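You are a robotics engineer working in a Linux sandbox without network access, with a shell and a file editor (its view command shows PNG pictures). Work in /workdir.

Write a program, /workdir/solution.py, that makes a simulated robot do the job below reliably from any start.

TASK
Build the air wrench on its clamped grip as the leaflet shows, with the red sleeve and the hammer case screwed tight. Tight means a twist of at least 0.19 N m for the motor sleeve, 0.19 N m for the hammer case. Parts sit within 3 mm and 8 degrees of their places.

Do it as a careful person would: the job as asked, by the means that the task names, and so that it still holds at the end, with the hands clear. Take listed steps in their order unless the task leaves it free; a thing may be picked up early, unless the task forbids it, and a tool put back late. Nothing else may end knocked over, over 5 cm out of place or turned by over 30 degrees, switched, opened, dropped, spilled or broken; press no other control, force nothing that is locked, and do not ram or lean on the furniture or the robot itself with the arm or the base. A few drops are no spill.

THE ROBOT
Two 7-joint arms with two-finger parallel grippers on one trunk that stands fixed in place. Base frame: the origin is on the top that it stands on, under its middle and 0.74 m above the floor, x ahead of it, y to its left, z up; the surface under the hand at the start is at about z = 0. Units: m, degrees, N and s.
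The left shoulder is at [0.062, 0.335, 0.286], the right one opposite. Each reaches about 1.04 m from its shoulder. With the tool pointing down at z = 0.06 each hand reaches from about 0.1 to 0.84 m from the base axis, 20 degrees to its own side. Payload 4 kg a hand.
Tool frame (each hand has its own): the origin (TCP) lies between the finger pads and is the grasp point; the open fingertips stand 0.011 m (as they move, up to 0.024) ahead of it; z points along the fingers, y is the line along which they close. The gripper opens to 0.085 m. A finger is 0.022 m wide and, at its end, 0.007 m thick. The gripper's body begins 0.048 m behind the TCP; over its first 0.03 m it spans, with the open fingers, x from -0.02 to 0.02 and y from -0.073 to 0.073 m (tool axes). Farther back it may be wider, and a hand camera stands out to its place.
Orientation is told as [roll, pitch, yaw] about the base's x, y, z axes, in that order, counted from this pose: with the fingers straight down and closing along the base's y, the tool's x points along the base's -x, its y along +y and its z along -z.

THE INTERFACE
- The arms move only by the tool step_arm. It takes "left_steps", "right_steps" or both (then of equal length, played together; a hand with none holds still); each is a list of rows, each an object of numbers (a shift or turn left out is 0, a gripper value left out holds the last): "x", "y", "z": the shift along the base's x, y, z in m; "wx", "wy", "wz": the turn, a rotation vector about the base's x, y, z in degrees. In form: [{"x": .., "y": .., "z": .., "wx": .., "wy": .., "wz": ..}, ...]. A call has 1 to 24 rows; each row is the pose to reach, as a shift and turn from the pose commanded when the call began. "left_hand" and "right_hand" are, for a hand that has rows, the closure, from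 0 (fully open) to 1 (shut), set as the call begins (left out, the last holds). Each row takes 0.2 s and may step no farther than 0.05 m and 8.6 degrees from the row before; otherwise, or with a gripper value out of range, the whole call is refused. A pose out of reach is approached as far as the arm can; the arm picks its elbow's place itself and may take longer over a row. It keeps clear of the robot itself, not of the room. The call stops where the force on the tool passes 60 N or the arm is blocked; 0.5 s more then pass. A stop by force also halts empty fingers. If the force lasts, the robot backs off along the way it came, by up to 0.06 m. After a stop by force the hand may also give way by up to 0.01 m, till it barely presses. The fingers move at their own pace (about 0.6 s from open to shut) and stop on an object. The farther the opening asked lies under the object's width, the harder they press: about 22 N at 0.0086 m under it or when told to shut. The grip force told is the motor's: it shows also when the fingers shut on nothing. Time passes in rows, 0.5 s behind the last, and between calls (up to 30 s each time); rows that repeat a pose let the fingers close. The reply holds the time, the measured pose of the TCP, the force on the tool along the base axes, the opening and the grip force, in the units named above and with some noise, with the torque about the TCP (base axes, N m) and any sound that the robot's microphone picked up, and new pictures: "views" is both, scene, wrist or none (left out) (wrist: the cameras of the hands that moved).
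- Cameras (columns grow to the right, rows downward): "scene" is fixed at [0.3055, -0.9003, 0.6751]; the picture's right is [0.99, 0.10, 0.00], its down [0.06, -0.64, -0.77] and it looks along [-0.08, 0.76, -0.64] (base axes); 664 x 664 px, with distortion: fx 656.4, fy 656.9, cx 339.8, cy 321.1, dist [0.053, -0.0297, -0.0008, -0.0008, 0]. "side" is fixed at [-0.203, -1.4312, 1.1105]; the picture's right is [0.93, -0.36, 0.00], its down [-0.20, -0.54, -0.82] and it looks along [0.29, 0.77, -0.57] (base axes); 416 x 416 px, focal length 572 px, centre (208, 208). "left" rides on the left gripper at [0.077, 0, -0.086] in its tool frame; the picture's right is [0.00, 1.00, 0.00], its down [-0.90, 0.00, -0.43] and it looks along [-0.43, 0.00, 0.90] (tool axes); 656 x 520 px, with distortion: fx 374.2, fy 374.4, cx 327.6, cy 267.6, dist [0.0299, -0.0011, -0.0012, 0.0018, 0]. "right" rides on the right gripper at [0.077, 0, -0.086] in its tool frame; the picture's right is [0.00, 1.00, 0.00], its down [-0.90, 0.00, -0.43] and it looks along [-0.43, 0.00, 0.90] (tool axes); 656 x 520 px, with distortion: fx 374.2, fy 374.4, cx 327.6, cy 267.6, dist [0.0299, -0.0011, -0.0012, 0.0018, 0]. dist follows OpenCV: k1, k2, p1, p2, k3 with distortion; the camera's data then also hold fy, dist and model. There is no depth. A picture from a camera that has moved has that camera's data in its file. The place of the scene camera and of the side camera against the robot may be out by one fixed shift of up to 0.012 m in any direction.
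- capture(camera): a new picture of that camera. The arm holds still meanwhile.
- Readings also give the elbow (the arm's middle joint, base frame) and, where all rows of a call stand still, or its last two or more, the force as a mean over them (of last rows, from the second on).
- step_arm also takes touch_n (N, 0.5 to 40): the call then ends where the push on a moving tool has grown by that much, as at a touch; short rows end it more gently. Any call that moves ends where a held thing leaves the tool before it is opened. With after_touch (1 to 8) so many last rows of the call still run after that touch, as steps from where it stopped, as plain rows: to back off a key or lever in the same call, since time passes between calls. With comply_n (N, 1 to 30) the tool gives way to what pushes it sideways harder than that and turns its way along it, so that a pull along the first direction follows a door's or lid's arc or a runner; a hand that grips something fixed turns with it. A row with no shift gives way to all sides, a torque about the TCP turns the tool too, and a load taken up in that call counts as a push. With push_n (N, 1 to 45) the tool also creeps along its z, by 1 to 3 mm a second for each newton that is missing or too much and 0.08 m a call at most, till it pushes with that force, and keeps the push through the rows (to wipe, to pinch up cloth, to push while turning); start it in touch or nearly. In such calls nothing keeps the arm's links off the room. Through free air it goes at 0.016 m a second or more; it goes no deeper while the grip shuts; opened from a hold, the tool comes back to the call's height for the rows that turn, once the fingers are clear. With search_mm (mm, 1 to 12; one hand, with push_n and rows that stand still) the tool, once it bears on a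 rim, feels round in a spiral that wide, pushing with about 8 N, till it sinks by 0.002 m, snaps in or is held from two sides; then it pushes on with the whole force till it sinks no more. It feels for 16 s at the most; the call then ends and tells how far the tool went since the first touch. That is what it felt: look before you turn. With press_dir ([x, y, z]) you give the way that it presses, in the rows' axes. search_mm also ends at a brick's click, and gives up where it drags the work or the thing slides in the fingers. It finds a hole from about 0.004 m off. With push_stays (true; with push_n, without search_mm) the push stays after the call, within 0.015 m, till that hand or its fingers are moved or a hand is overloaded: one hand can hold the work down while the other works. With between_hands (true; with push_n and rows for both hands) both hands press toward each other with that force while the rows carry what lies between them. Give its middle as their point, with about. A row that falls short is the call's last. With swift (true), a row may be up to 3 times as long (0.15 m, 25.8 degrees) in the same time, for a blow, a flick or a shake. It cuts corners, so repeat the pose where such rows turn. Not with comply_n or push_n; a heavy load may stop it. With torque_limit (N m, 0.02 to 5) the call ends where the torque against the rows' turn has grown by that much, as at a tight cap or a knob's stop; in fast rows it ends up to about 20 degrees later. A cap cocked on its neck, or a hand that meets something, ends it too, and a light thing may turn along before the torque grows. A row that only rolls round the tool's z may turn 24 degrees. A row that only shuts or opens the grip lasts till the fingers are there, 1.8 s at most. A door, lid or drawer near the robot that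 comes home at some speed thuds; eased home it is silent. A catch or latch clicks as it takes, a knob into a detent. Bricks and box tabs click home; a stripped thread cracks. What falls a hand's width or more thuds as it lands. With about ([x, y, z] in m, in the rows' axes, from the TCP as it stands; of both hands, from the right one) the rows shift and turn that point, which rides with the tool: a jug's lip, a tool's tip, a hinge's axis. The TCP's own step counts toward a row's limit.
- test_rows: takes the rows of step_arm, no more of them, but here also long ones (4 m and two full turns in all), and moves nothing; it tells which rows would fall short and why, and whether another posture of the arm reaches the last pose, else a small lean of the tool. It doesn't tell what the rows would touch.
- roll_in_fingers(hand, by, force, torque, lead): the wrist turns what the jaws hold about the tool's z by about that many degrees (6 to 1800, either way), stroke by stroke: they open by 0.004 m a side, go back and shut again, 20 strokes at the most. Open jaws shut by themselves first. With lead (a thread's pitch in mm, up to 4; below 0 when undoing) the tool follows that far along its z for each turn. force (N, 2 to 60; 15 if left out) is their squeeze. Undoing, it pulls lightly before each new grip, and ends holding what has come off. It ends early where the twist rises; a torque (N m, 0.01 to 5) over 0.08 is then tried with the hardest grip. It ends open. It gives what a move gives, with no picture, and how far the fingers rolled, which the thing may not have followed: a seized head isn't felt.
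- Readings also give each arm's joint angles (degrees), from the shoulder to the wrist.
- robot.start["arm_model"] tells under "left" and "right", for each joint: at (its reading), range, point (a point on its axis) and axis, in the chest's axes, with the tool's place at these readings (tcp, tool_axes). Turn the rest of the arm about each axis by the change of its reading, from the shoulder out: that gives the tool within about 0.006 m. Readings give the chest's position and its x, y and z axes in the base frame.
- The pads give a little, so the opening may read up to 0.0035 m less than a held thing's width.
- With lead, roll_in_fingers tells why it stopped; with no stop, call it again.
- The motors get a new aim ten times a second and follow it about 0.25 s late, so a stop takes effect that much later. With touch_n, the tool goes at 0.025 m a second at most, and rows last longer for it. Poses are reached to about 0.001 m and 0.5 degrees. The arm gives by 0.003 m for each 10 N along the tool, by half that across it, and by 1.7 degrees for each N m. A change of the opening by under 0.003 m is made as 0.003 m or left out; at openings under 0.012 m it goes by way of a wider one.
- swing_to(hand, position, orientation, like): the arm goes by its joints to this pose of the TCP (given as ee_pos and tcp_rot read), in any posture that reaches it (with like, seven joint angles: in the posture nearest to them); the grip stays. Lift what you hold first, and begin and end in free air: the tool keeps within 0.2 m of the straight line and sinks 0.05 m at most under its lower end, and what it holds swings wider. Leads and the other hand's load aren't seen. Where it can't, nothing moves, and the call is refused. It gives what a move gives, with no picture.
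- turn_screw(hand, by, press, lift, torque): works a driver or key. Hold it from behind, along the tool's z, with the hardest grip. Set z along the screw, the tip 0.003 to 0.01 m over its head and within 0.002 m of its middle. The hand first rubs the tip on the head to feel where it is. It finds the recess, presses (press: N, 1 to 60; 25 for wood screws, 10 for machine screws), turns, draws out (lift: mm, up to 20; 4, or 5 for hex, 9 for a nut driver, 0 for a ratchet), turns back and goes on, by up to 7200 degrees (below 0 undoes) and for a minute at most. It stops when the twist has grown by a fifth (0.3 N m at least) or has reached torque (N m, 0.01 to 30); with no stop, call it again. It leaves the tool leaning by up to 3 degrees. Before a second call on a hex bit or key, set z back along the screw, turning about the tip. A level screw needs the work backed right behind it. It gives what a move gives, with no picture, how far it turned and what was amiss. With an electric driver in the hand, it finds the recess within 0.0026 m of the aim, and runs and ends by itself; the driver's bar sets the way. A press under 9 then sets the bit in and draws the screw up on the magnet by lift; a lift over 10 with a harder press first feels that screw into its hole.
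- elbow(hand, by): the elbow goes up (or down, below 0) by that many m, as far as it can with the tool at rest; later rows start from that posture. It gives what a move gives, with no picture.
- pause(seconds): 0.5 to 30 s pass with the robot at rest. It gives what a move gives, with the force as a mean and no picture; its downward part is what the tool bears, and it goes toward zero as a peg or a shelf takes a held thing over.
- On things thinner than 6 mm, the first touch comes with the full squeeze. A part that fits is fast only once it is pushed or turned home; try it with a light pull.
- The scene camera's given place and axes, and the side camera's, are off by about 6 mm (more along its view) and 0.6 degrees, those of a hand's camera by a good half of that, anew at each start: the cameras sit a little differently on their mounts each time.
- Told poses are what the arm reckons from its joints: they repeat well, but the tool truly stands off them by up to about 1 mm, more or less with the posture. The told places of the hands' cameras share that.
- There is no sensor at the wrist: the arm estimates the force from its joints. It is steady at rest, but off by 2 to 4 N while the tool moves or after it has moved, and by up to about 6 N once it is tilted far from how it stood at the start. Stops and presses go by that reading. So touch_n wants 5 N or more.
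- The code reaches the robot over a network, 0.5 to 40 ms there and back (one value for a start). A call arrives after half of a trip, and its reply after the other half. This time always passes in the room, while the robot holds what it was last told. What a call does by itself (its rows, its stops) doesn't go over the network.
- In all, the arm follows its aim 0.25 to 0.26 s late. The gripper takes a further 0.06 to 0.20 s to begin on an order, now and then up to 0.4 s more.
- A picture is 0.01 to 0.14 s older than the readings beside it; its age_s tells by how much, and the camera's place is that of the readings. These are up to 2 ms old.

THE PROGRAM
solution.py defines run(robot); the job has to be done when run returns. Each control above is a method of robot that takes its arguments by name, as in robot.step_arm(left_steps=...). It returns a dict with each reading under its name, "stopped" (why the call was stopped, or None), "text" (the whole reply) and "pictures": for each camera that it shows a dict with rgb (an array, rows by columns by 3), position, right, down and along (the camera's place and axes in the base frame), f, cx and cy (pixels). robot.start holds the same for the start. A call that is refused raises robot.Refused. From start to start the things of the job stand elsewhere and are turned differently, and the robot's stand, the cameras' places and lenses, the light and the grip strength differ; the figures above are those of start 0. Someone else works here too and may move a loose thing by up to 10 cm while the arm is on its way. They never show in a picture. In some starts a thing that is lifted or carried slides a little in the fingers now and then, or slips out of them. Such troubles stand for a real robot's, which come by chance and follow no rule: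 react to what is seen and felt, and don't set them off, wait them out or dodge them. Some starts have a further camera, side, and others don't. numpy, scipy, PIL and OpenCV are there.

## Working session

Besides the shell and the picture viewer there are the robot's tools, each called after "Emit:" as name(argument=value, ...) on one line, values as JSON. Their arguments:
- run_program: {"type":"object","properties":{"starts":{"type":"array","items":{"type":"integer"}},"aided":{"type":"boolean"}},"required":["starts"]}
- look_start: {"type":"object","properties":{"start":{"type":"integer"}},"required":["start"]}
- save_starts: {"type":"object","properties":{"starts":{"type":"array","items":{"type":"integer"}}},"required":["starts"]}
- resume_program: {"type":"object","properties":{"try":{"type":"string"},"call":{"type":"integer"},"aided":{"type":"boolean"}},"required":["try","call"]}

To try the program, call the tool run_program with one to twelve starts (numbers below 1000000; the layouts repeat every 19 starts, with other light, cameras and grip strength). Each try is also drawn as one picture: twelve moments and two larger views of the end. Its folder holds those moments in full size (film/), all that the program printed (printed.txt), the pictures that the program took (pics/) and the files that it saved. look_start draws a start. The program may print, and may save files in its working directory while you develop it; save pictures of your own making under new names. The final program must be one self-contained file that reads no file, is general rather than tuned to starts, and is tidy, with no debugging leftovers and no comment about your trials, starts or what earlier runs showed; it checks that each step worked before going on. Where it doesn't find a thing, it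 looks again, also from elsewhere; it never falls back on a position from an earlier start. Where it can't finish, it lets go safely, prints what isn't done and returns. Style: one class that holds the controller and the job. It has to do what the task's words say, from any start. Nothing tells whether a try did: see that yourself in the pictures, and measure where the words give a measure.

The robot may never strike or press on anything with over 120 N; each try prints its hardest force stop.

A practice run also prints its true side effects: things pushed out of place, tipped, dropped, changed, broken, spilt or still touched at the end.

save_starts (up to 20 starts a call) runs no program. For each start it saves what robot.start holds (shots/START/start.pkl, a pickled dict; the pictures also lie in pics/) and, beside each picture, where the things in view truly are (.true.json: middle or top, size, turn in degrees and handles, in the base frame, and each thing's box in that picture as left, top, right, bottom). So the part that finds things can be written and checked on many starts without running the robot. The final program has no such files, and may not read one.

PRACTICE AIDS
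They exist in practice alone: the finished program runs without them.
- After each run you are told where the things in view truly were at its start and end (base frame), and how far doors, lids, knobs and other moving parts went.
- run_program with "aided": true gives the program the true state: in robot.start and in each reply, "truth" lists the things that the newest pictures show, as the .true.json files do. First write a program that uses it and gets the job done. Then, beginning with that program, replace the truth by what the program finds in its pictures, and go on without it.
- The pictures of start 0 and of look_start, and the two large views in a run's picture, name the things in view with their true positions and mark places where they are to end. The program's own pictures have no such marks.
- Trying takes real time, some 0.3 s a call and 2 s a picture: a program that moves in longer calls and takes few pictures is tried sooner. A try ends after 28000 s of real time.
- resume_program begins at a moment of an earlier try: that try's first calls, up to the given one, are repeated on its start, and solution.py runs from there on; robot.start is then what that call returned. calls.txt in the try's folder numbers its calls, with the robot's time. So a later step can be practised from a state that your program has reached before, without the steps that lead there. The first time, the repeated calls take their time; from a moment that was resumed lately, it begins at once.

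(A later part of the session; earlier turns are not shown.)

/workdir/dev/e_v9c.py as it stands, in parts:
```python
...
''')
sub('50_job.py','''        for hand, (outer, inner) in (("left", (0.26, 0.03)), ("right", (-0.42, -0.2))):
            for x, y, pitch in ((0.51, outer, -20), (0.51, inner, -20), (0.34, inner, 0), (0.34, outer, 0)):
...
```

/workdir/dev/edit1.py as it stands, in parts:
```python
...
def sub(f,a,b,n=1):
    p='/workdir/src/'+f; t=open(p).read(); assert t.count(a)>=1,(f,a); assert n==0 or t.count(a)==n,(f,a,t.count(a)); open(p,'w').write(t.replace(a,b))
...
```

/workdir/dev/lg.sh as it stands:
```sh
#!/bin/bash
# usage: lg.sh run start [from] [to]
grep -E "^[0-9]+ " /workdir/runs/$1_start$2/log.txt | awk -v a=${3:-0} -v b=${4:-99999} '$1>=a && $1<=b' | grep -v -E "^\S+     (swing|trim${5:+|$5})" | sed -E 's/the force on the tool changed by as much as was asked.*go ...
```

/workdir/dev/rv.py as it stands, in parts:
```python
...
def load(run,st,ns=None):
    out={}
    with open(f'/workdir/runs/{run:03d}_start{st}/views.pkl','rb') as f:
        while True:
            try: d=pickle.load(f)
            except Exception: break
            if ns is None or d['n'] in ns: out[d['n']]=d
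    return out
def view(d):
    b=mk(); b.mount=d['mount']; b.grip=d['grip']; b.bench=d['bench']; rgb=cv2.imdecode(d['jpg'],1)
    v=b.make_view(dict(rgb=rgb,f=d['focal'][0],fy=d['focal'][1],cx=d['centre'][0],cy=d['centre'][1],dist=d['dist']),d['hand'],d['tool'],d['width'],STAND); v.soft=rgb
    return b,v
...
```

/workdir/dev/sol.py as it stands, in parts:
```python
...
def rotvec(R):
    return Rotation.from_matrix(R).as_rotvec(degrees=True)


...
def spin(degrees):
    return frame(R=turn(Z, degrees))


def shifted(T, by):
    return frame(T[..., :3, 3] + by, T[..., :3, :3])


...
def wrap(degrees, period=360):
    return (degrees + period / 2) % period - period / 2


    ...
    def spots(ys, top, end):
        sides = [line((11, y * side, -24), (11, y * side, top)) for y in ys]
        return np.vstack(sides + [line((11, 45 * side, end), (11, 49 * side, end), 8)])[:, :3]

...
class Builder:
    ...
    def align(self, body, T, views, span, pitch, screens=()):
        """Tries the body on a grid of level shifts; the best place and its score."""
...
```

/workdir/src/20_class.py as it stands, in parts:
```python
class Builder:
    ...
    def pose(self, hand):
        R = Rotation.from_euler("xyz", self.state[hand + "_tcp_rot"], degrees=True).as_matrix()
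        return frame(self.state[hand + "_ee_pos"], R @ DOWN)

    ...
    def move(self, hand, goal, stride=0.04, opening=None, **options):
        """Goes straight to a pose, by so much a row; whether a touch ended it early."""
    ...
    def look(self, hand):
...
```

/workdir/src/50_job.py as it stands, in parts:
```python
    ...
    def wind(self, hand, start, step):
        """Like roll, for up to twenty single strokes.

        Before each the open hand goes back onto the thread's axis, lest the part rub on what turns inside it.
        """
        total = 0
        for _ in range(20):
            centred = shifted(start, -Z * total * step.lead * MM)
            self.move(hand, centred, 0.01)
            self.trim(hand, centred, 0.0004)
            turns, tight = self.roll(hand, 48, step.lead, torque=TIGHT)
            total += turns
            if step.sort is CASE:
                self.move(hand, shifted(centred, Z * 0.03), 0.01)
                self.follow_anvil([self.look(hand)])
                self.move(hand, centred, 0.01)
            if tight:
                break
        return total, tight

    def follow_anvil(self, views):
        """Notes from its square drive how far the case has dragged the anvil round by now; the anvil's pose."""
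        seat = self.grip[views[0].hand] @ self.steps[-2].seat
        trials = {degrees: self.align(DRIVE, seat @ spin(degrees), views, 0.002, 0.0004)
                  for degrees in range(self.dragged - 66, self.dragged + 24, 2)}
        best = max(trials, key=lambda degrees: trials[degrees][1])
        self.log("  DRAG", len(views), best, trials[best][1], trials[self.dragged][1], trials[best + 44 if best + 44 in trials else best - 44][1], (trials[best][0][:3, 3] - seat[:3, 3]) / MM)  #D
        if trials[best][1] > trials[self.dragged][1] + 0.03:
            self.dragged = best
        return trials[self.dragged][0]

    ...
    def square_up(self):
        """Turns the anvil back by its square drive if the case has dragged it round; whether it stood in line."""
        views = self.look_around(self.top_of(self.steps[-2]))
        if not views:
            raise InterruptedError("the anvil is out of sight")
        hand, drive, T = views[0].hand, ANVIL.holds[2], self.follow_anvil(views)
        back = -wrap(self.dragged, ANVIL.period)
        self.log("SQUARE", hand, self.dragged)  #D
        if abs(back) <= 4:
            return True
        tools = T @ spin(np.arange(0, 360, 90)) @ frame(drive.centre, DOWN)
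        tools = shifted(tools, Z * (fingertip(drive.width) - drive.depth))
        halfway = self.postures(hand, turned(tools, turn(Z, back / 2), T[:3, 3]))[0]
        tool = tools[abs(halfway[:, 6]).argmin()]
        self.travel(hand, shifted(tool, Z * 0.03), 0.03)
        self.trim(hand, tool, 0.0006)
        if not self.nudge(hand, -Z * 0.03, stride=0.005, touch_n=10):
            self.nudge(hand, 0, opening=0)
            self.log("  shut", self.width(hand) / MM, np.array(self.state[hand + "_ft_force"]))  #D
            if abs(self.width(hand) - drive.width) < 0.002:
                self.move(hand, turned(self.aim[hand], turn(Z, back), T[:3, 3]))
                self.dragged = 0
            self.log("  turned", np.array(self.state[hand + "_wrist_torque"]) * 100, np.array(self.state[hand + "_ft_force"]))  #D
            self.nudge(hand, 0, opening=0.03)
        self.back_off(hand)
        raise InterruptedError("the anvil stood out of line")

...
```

```bash
cd /workdir/dev; ./lg.sh 025 4027 | grep -v "    look\|screw" | cut -c1-160 | head -60; python3 rv.py 25 4027 1 2 10 22 24 25
```

```text
1099   DRAG 1 -44 0.10 0.07 0.07 [2.0 -2.0]
1111   DRAG 1 -54 0.10 0.06 0.05 [2.0 -2.0]
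1121   DRAG 1 -62 0.09 0.07 0.06 [2.0 2.0]
1131   DRAG 1 -68 0.08 0.07 0.05 [2.0 1.2]
1141   DRAG 1 -76 0.10 0.06 0.05 [-2.0 -1.2]
1153   DRAG 1 -70 0.09 0.07 0.05 [-2.0 -2.0]
1164   DRAG 1 -72 0.11 0.08 0.04 [-2.0 -2.0]
1176   DRAG 1 -70 0.10 0.09 0.05 [2.0 2.0]
1188   DRAG 1 -70 0.10 0.09 0.05 [-2.0 -1.2]
1198   DRAG 1 -72 0.11 0.11 0.04 [-2.0 -2.0]
1208   DRAG 1 -68 0.10 0.08 0.04 [2.0 2.0]
1218   DRAG 1 -70 0.10 0.09 0.04 [2.0 2.0]
1228   DRAG 1 -70 0.10 0.09 0.05 [2.0 1.6]
1238   DRAG 1 -68 0.11 0.08 0.05 [2.0 1.6]
1249   DRAG 1 -60 0.09 0.07 0.06 [2.0 1.6]
1261   DRAG 1 -68 0.10 0.09 0.05 [2.0 0.8]
1271   DRAG 1 -66 0.09 0.09 0.06 [2.0 0.8]
1283   DRAG 1 -72 0.09 0.09 0.04 [2.0 2.0]
1293   DRAG 1 -68 0.09 0.08 0.04 [1.6 2.0]
1303   DRAG 1 -66 0.08 0.07 0.06 [2.0 2.0]
1315   DRAG 1 -70 0.08 0.08 0.04 [2.0 2.0]
1325   DRAG 1 -68 0.10 0.08 0.05 [2.0 2.0]
1341   DRAG 1 -70 0.11 0.09 0.05 [2.0 1.6]
1361   DRAG 3 -102 0.17 0.14 0.15 [2.0 1.2]
1361 SQUARE left -72
1370   shut 0.00 [0.4 0.3 3.2]
1370   turned [2.0 9.0 18.0] [0.4 0.3 3.2]
1373 MISHAP the anvil stood out of line
1390   DRAG 3 -116 0.17 0.13 0.13 [2.0 0.4]
1390 SQUARE left -116
1398   shut 0.00 [0.5 1.5 0.9]
1398   turned [-6.0 5.0 5.0] [0.5 1.5 0.9]
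1401 MISHAP the anvil stood out of line
1420   DRAG 3 -116 0.18 0.18 0.15 [0.4 0.0]
1420 SQUARE left -116
1427   shut 0.00 [0.9 3.7 2.6]
1427   turned [-38.0 24.0 11.0] [0.9 3.7 2.6]
1431 MISHAP the anvil stood out of line
1450   DRAG 3 -114 0.17 0.17 0.14 [1.6 0.4]
1450 SQUARE left -116
1460   shut 0.00 [-0.5 0.2 2.7]
1460   turned [11.0 9.0 12.0] [-0.5 0.2 2.7]
1463 MISHAP the anvil stood out of line
```

View /workdir/my/a.png

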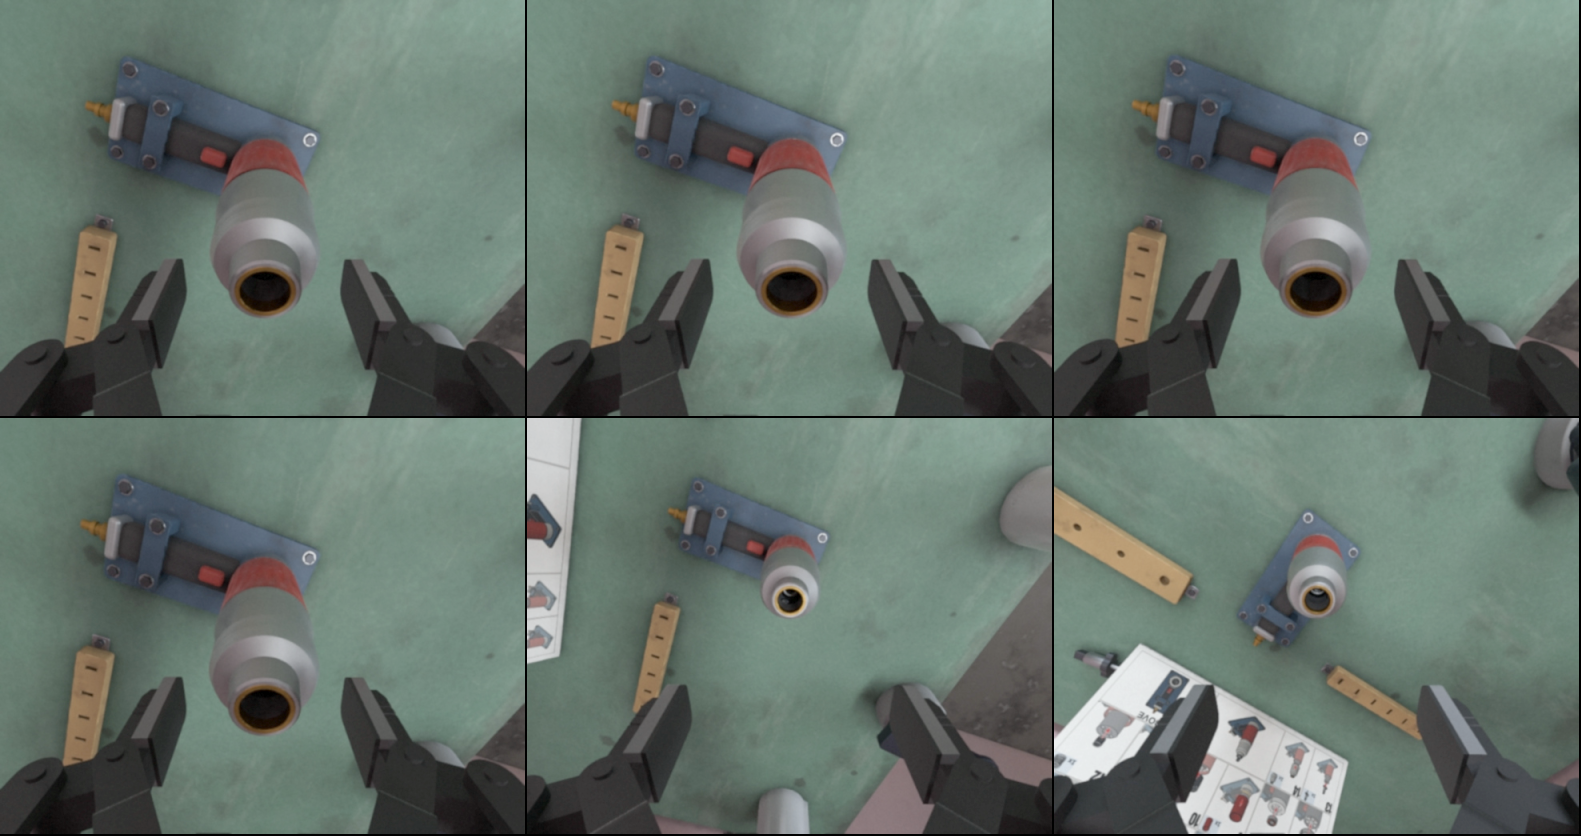

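View /workdir/runs/025_start4027/film.png

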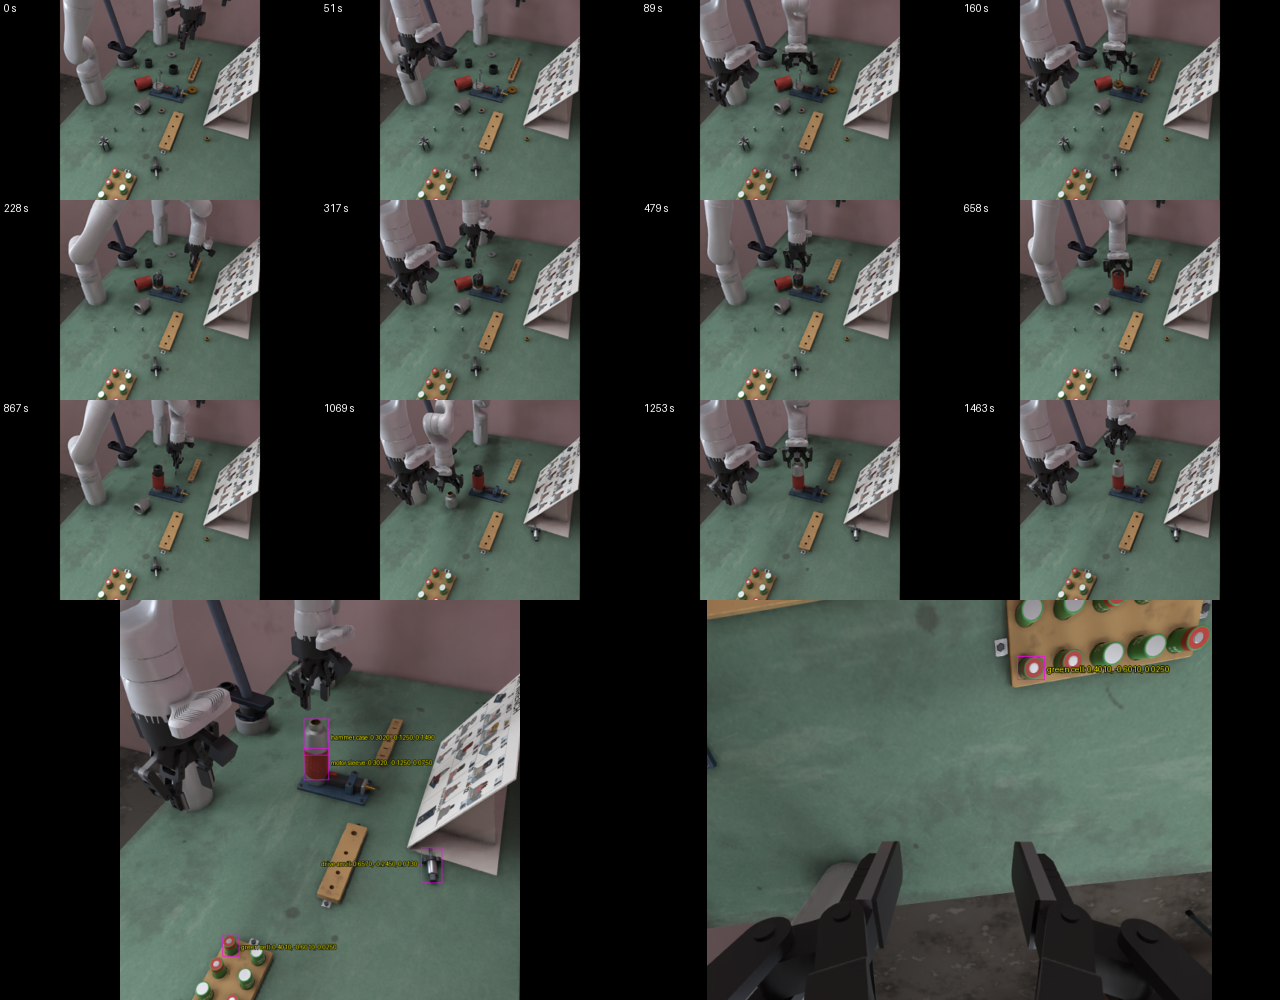

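```bash
cd /workdir/dev && cat > drive.py <<'EOF'
from rv import *
import glob,re
def prof(b,views,seat,span=.002):
    tr={d:b.align(DRIVE,seat@spin(d),views,span,.0004) for d in range(-66,24,2)}
    best=max(tr,key=lambda d:tr[d][1]); far=max(tr[d][1] for d in tr if abs(wrap(d-best,90))>20)
    T,m=b.fit(DRIVE,tr[best][0],views,[.001,.001,.001,0,0,4],(2,2,1.5,1.5))
    return '%d(%.0f) %.2f/%.2f'%(best,rotvec(T[:3,:3]@seat[:3,:3].T)[2],tr[best][1],far)
for p in sorted(glob.glob('/workdir/runs/024_start*')):
    st=int(p.split('start')[1]); L=open(p+'/log.txt').read().split('\n')
    k0=max([k for k,l in enumerate(L) if 'PICK anvil' in l],default=None)
    if k0 is None: continue
    looks=[(k,int(l.split()[-1])) for k,l in enumerate(L) if '    look' in l and k>k0]
    kc=[k for k,l in enumerate(L) if '  check' in l and k>k0][0]; g=[n for k,n in looks if k<kc][-2:]
    spy=[n for k,n in looks if '  T [' in L[k+1]]
    ks=[k for k,l in enumerate(L) if 'SQUARE' in l]; sq=[n for k,n in looks if ks and k<ks[0]][-3:]
    D=load(24,st,g+spy+sq)
    def V(n):
        b,v=view(D[n]); return b,v,b.grip[v.hand]@[s for nm,s in D[n]['stack'] if nm=='anvil'][0]
    o=str(st)+' glance '
    for n in g: b,v,s=V(n); o+=prof(b,[v],s)+' | '
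    if sq:
        vs=[V(n) for n in sq]; o+=' square '+prof(vs[0][0],[x[1] for x in vs],vs[0][2])+'  singles '+' | '.join(prof(b,[v],s) for b,v,s in vs)
    print(o)
    if spy: print('    spy',' | '.join(prof(b,[v],s) for b,v,s in map(V,spy[::1 if st==4027 else 3])),flush=True)
EOF
python3 drive.py; python3 rv.py 24 4027 121 123 125 127 129 131
```

```text
4013 glance -2(-2) 0.44/0.21 | 0(-1) 0.42/0.23 |  square -2(-2) 0.38/0.24  singles -2(-3) 0.35/0.23 | -4(-5) 0.37/0.22 | 2(1) 0.38/0.20
    spy 0(1) 0.25/0.17 | 2(2) 0.25/0.16 | 0(1) 0.26/0.20 | 0(0) 0.27/0.21
4014 glance 4(3) 0.42/0.20 | 22(22) 0.18/0.13 |  square 4(3) 0.39/0.21  singles 2(2) 0.39/0.21 | -2(0) 0.39/0.24 | 6(6) 0.32/0.20
    spy 0(-1) 0.36/0.16 | 2(2) 0.37/0.17 | 4(1) 0.36/0.16 | 2(1) 0.37/0.14
4015 glance -4(-2) 0.30/0.17 | -66(-66) 0.00/0.00 |  square 0(-1) 0.35/0.21  singles 6(5) 0.30/0.23 | -6(-6) 0.30/0.18 | 0(-1) 0.38/0.23
    spy 12(12) 0.31/0.17 | 12(13) 0.31/0.17 | 20(22) 0.30/0.24 | 22(22) 0.29/0.28
4016 glance -2(-2) 0.42/0.23 | -66(-66) 0.00/0.00 |  square 0(-1) 0.37/0.19  singles 4(3) 0.32/0.20 | 2(1) 0.41/0.23 | 0(-0) 0.29/0.17
    spy 20(21) 0.25/0.21 | 20(21) 0.31/0.24 | 10(11) 0.29/0.18 | 20(21) 0.31/0.26
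4017 glance 0(-0) 0.31/0.20 | -66(-66) 0.00/0.00 |  square -2(-1) 0.40/0.20  singles -2(-3) 0.33/0.21 | -4(-1) 0.38/0.22 | -2(-0) 0.39/0.19
    spy -4(-4) 0.28/0.25 | -4(-5) 0.31/0.18 | 4(3) 0.29/0.20 | -4(-4) 0.30/0.21
4018 glance 4(5) 0.37/0.22 | -66(-66) 0.00/0.00 |  square -2(-2) 0.40/0.23  singles -4(-2) 0.38/0.25 | -2(-2) 0.36/0.23 | 0(-3) 0.36/0.23
    spy -2(-3) 0.23/0.21 | -2(-2) 0.26/0.17 | -2(-2) 0.25/0.21 | -2(-3) 0.25/0.20
4019 glance 2(2) 0.29/0.21 | -66(-66) 0.00/0.00 |  square 6(5) 0.38/0.22  singles 2(3) 0.34/0.21 | 2(3) 0.39/0.24 | 4(2) 0.35/0.20
    spy 20(21) 0.29/0.22 | 20(22) 0.30/0.21 | 20(22) 0.31/0.23 | 20(21) 0.32/0.25
4020 glance -62(-62) 0.22/0.13 | -4(-3) 0.37/0.26 |  square 0(1) 0.37/0.21  singles 8(7) 0.35/0.21 | 4(2) 0.42/0.24 | 0(1) 0.27/0.17
    spy 8(10) 0.30/0.17 | 2(1) 0.31/0.23 | 10(9) 0.31/0.18 | 20(20) 0.31/0.24
4025 glance -18(-18) 0.34/0.25 | 2(2) 0.41/0.20 | 
4027 glance 4(3) 0.38/0.15 | 8(4) 0.44/0.25 |  square 6(4) 0.37/0.21  singles 8(9) 0.33/0.22 | 6(5) 0.30/0.19 | 4(3) 0.41/0.24
    spy 8(7) 0.35/0.16 | 8(10) 0.33/0.17 | 8(9) 0.32/0.16 | 10(10) 0.33/0.18 | 10(10) 0.33/0.18 | 8(6) 0.33/0.16 | 10(10) 0.33/0.17 | 10(9) 0.33/0.15 | 10(10) 0.33/0.16 | -38(-38) 0.24/0.21 | 10(10) 0.32/0.16 | 10(8) 0.24/0.16
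4031 glance 2(0) 0.25/0.17 | -66(-66) 0.00/0.00 |  square 4(3) 0.38/0.20  singles 0(-1) 0.32/0.22 | 6(5) 0.39/0.24 | -2(-1) 0.36/0.21
    spy 0(0) 0.21/0.16 | 0(0) 0.24/0.19 | 6(6) 0.24/0.19 | 0(0) 0.25/0.20
```

View /workdir/my/a.png

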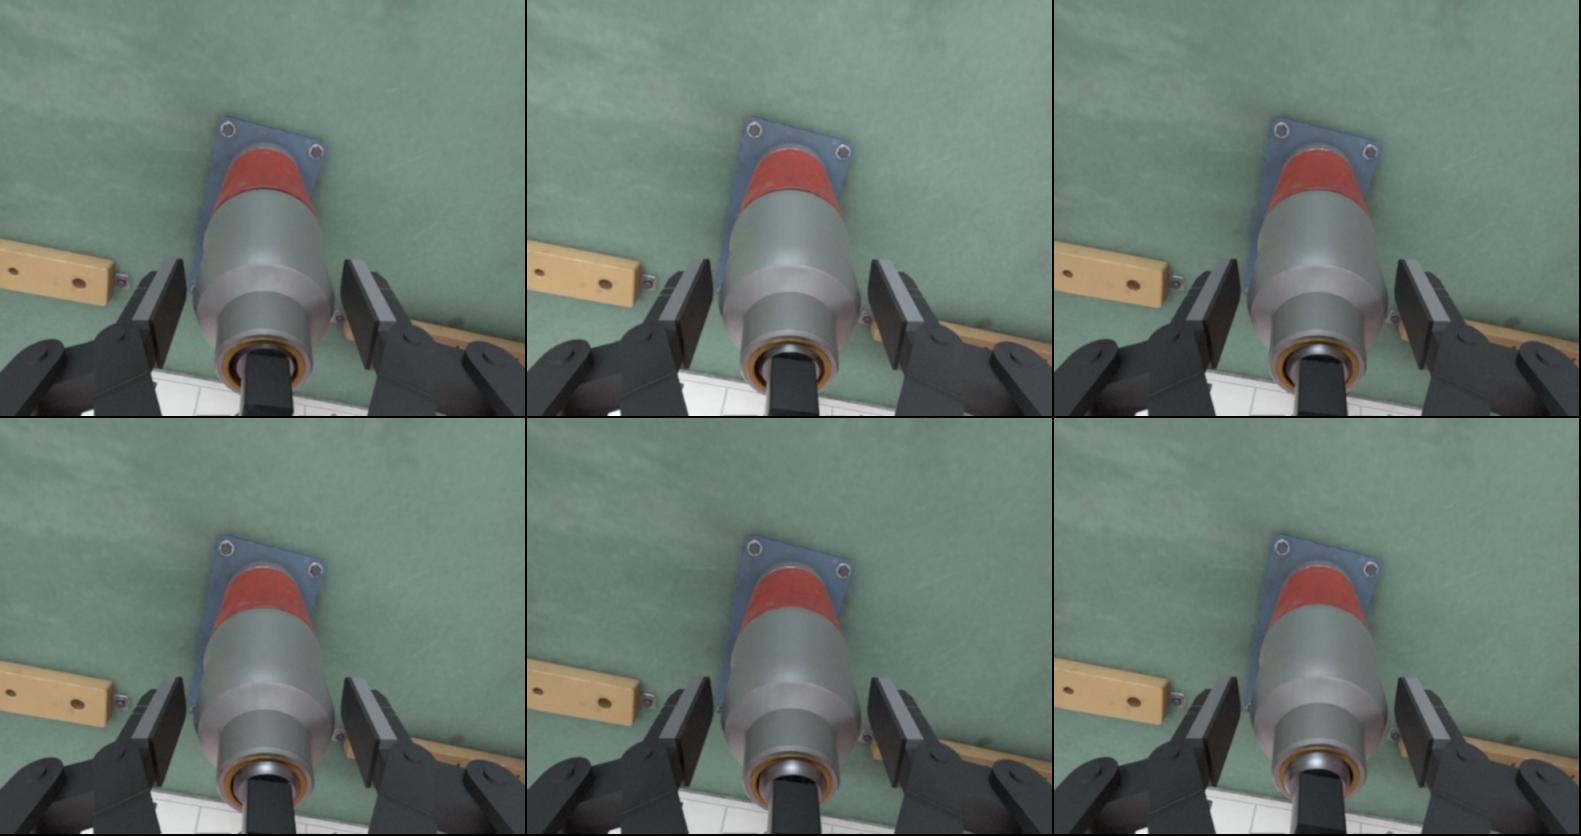

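```bash
cd /workdir/dev && cat > e_v9d.py <<'EOF'
from edit1 import *
sub('50_job.py','''shifted(centred, Z * 0.03), 0.01)
                self.follow_anvil([self.look(hand)])
                self.move(hand, centred, 0.01)''','''shifted(centred, Z * 0.045), 0.012)
                self.follow_anvil([self.look(hand)], 0.07)
                self.move(hand, centred, 0.012)''')
sub('50_job.py','''def follow_anvil(self, views):
        """Notes from its square drive how far the case has dragged the anvil round by now; the anvil's pose."""''','''def follow_anvil(self, views, gain):
        """Notes from its square drive how far the case has dragged the anvil round by now; the anvil's pose.

        A new heading has to fit better than the last by this gain.
        """''')
sub('50_job.py','trials[best][1] > trials[self.dragged][1] + 0.03:','trials[best][1] > max(trials[self.dragged][1] + gain, 0.24):')
sub('50_job.py','self.follow_anvil(views)\n','self.follow_anvil(views, 0.02)\n')
EOF
python3 e_v9d.py; cd ..; python3 dev/build.py run
cd dev; cat dry.py | head -60; timeout 550 python3 dry.py 0 2>&1 | tail -20
```

```text
"dry run: perfect kinematics, stubbed vision; catches typos, counts detours"
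from plantest import *
import os
class Sim:
    class Refused(Exception): pass
    def __init__(s,b): s.b=b; s.st=dict(b.robot.start); s.T={h:b.pose(h) for h in HANDS}; s.n=0
    def out(s,h,stop=None):
        T=s.T[h]; s.st[h+'_ee_pos']=T[:3,3].tolist(); s.st[h+'_tcp_rot']=Rotation.from_matrix(T[:3,:3]@DOWN).as_euler('xyz',degrees=True).tolist()
        s.st[h+'_joint angles']=s.b.postures(h,T[None])[0][0].tolist(); s.st.update(stopped=stop,text='',time=s.st['time']+1); return dict(s.st)
    def step_arm(s,**k):
        h='left' if 'left_steps' in k else 'right'; r=k[h+'_steps']; assert len(r)<=24; r=r[-1]
        s.T[h]=twisted(s.T[h],np.array([r.get(a,0) for a in('x','y','z','wx','wy','wz')]))
        if h+'_hand' in k: s.st[h+'_gripper_width']=.085*(1-k[h+'_hand']) if k[h+'_hand']<1 else s.w
        return s.out(h)
    def swing_to(s,hand,position,orientation,like): s.T[hand]=frame(position,Rotation.from_euler('xyz',orientation,degrees=True).as_matrix()@DOWN); return s.out(hand)
    def roll_in_fingers(s,hand,**k):
        s.rolls=getattr(s,'rolls',0)+1; return dict(s.out(hand,'torque asked for' if s.rolls>2 else None),**{'fingers rolled':1000})
    def capture(s,camera): s.n+=1; return dict(s.st)
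os.chdir('/workdir/dev')
for st in map(int,sys.argv[1:]):
    b=setup(st); sim=Sim(b); b.robot=sim; L=[]; t0=time.time()
    b.log=lambda *a:L.append(' '.join(map(str,a))); b.save=lambda v:None; b.get_ready=lambda:True
    for h in HANDS: b.park(h)
    b.fit=lambda body,T,*a,**k:(T,.6); b.align=lambda body,T,*a,**k:(T,.5)
    take=b.take
    def tk(p,k): sim.w=k.hold.width; take(p,k)
    b.take=tk; b.colour_on_top=lambda *a:1; b.build(); print(st,all(s.done for s in b.steps),sim.n,'looks %.0fs'%(time.time()-t0),[l[:90 if 'UNC' in l else 24] for l in L if any(w in l for w in('UNCLEAR','MISHAP','FAILED','STOP','watch'))])
    if st==0: print([b.look_around(np.array(p+[0])).__len__() for p in([.14,-.3],[.3,0],[.65,.5],[.14,0.05],[.65,-.6])])
0 True 87 looks 12s ['  watch 6.26455827185050']
[3, 3, 3, 3, 3]
```

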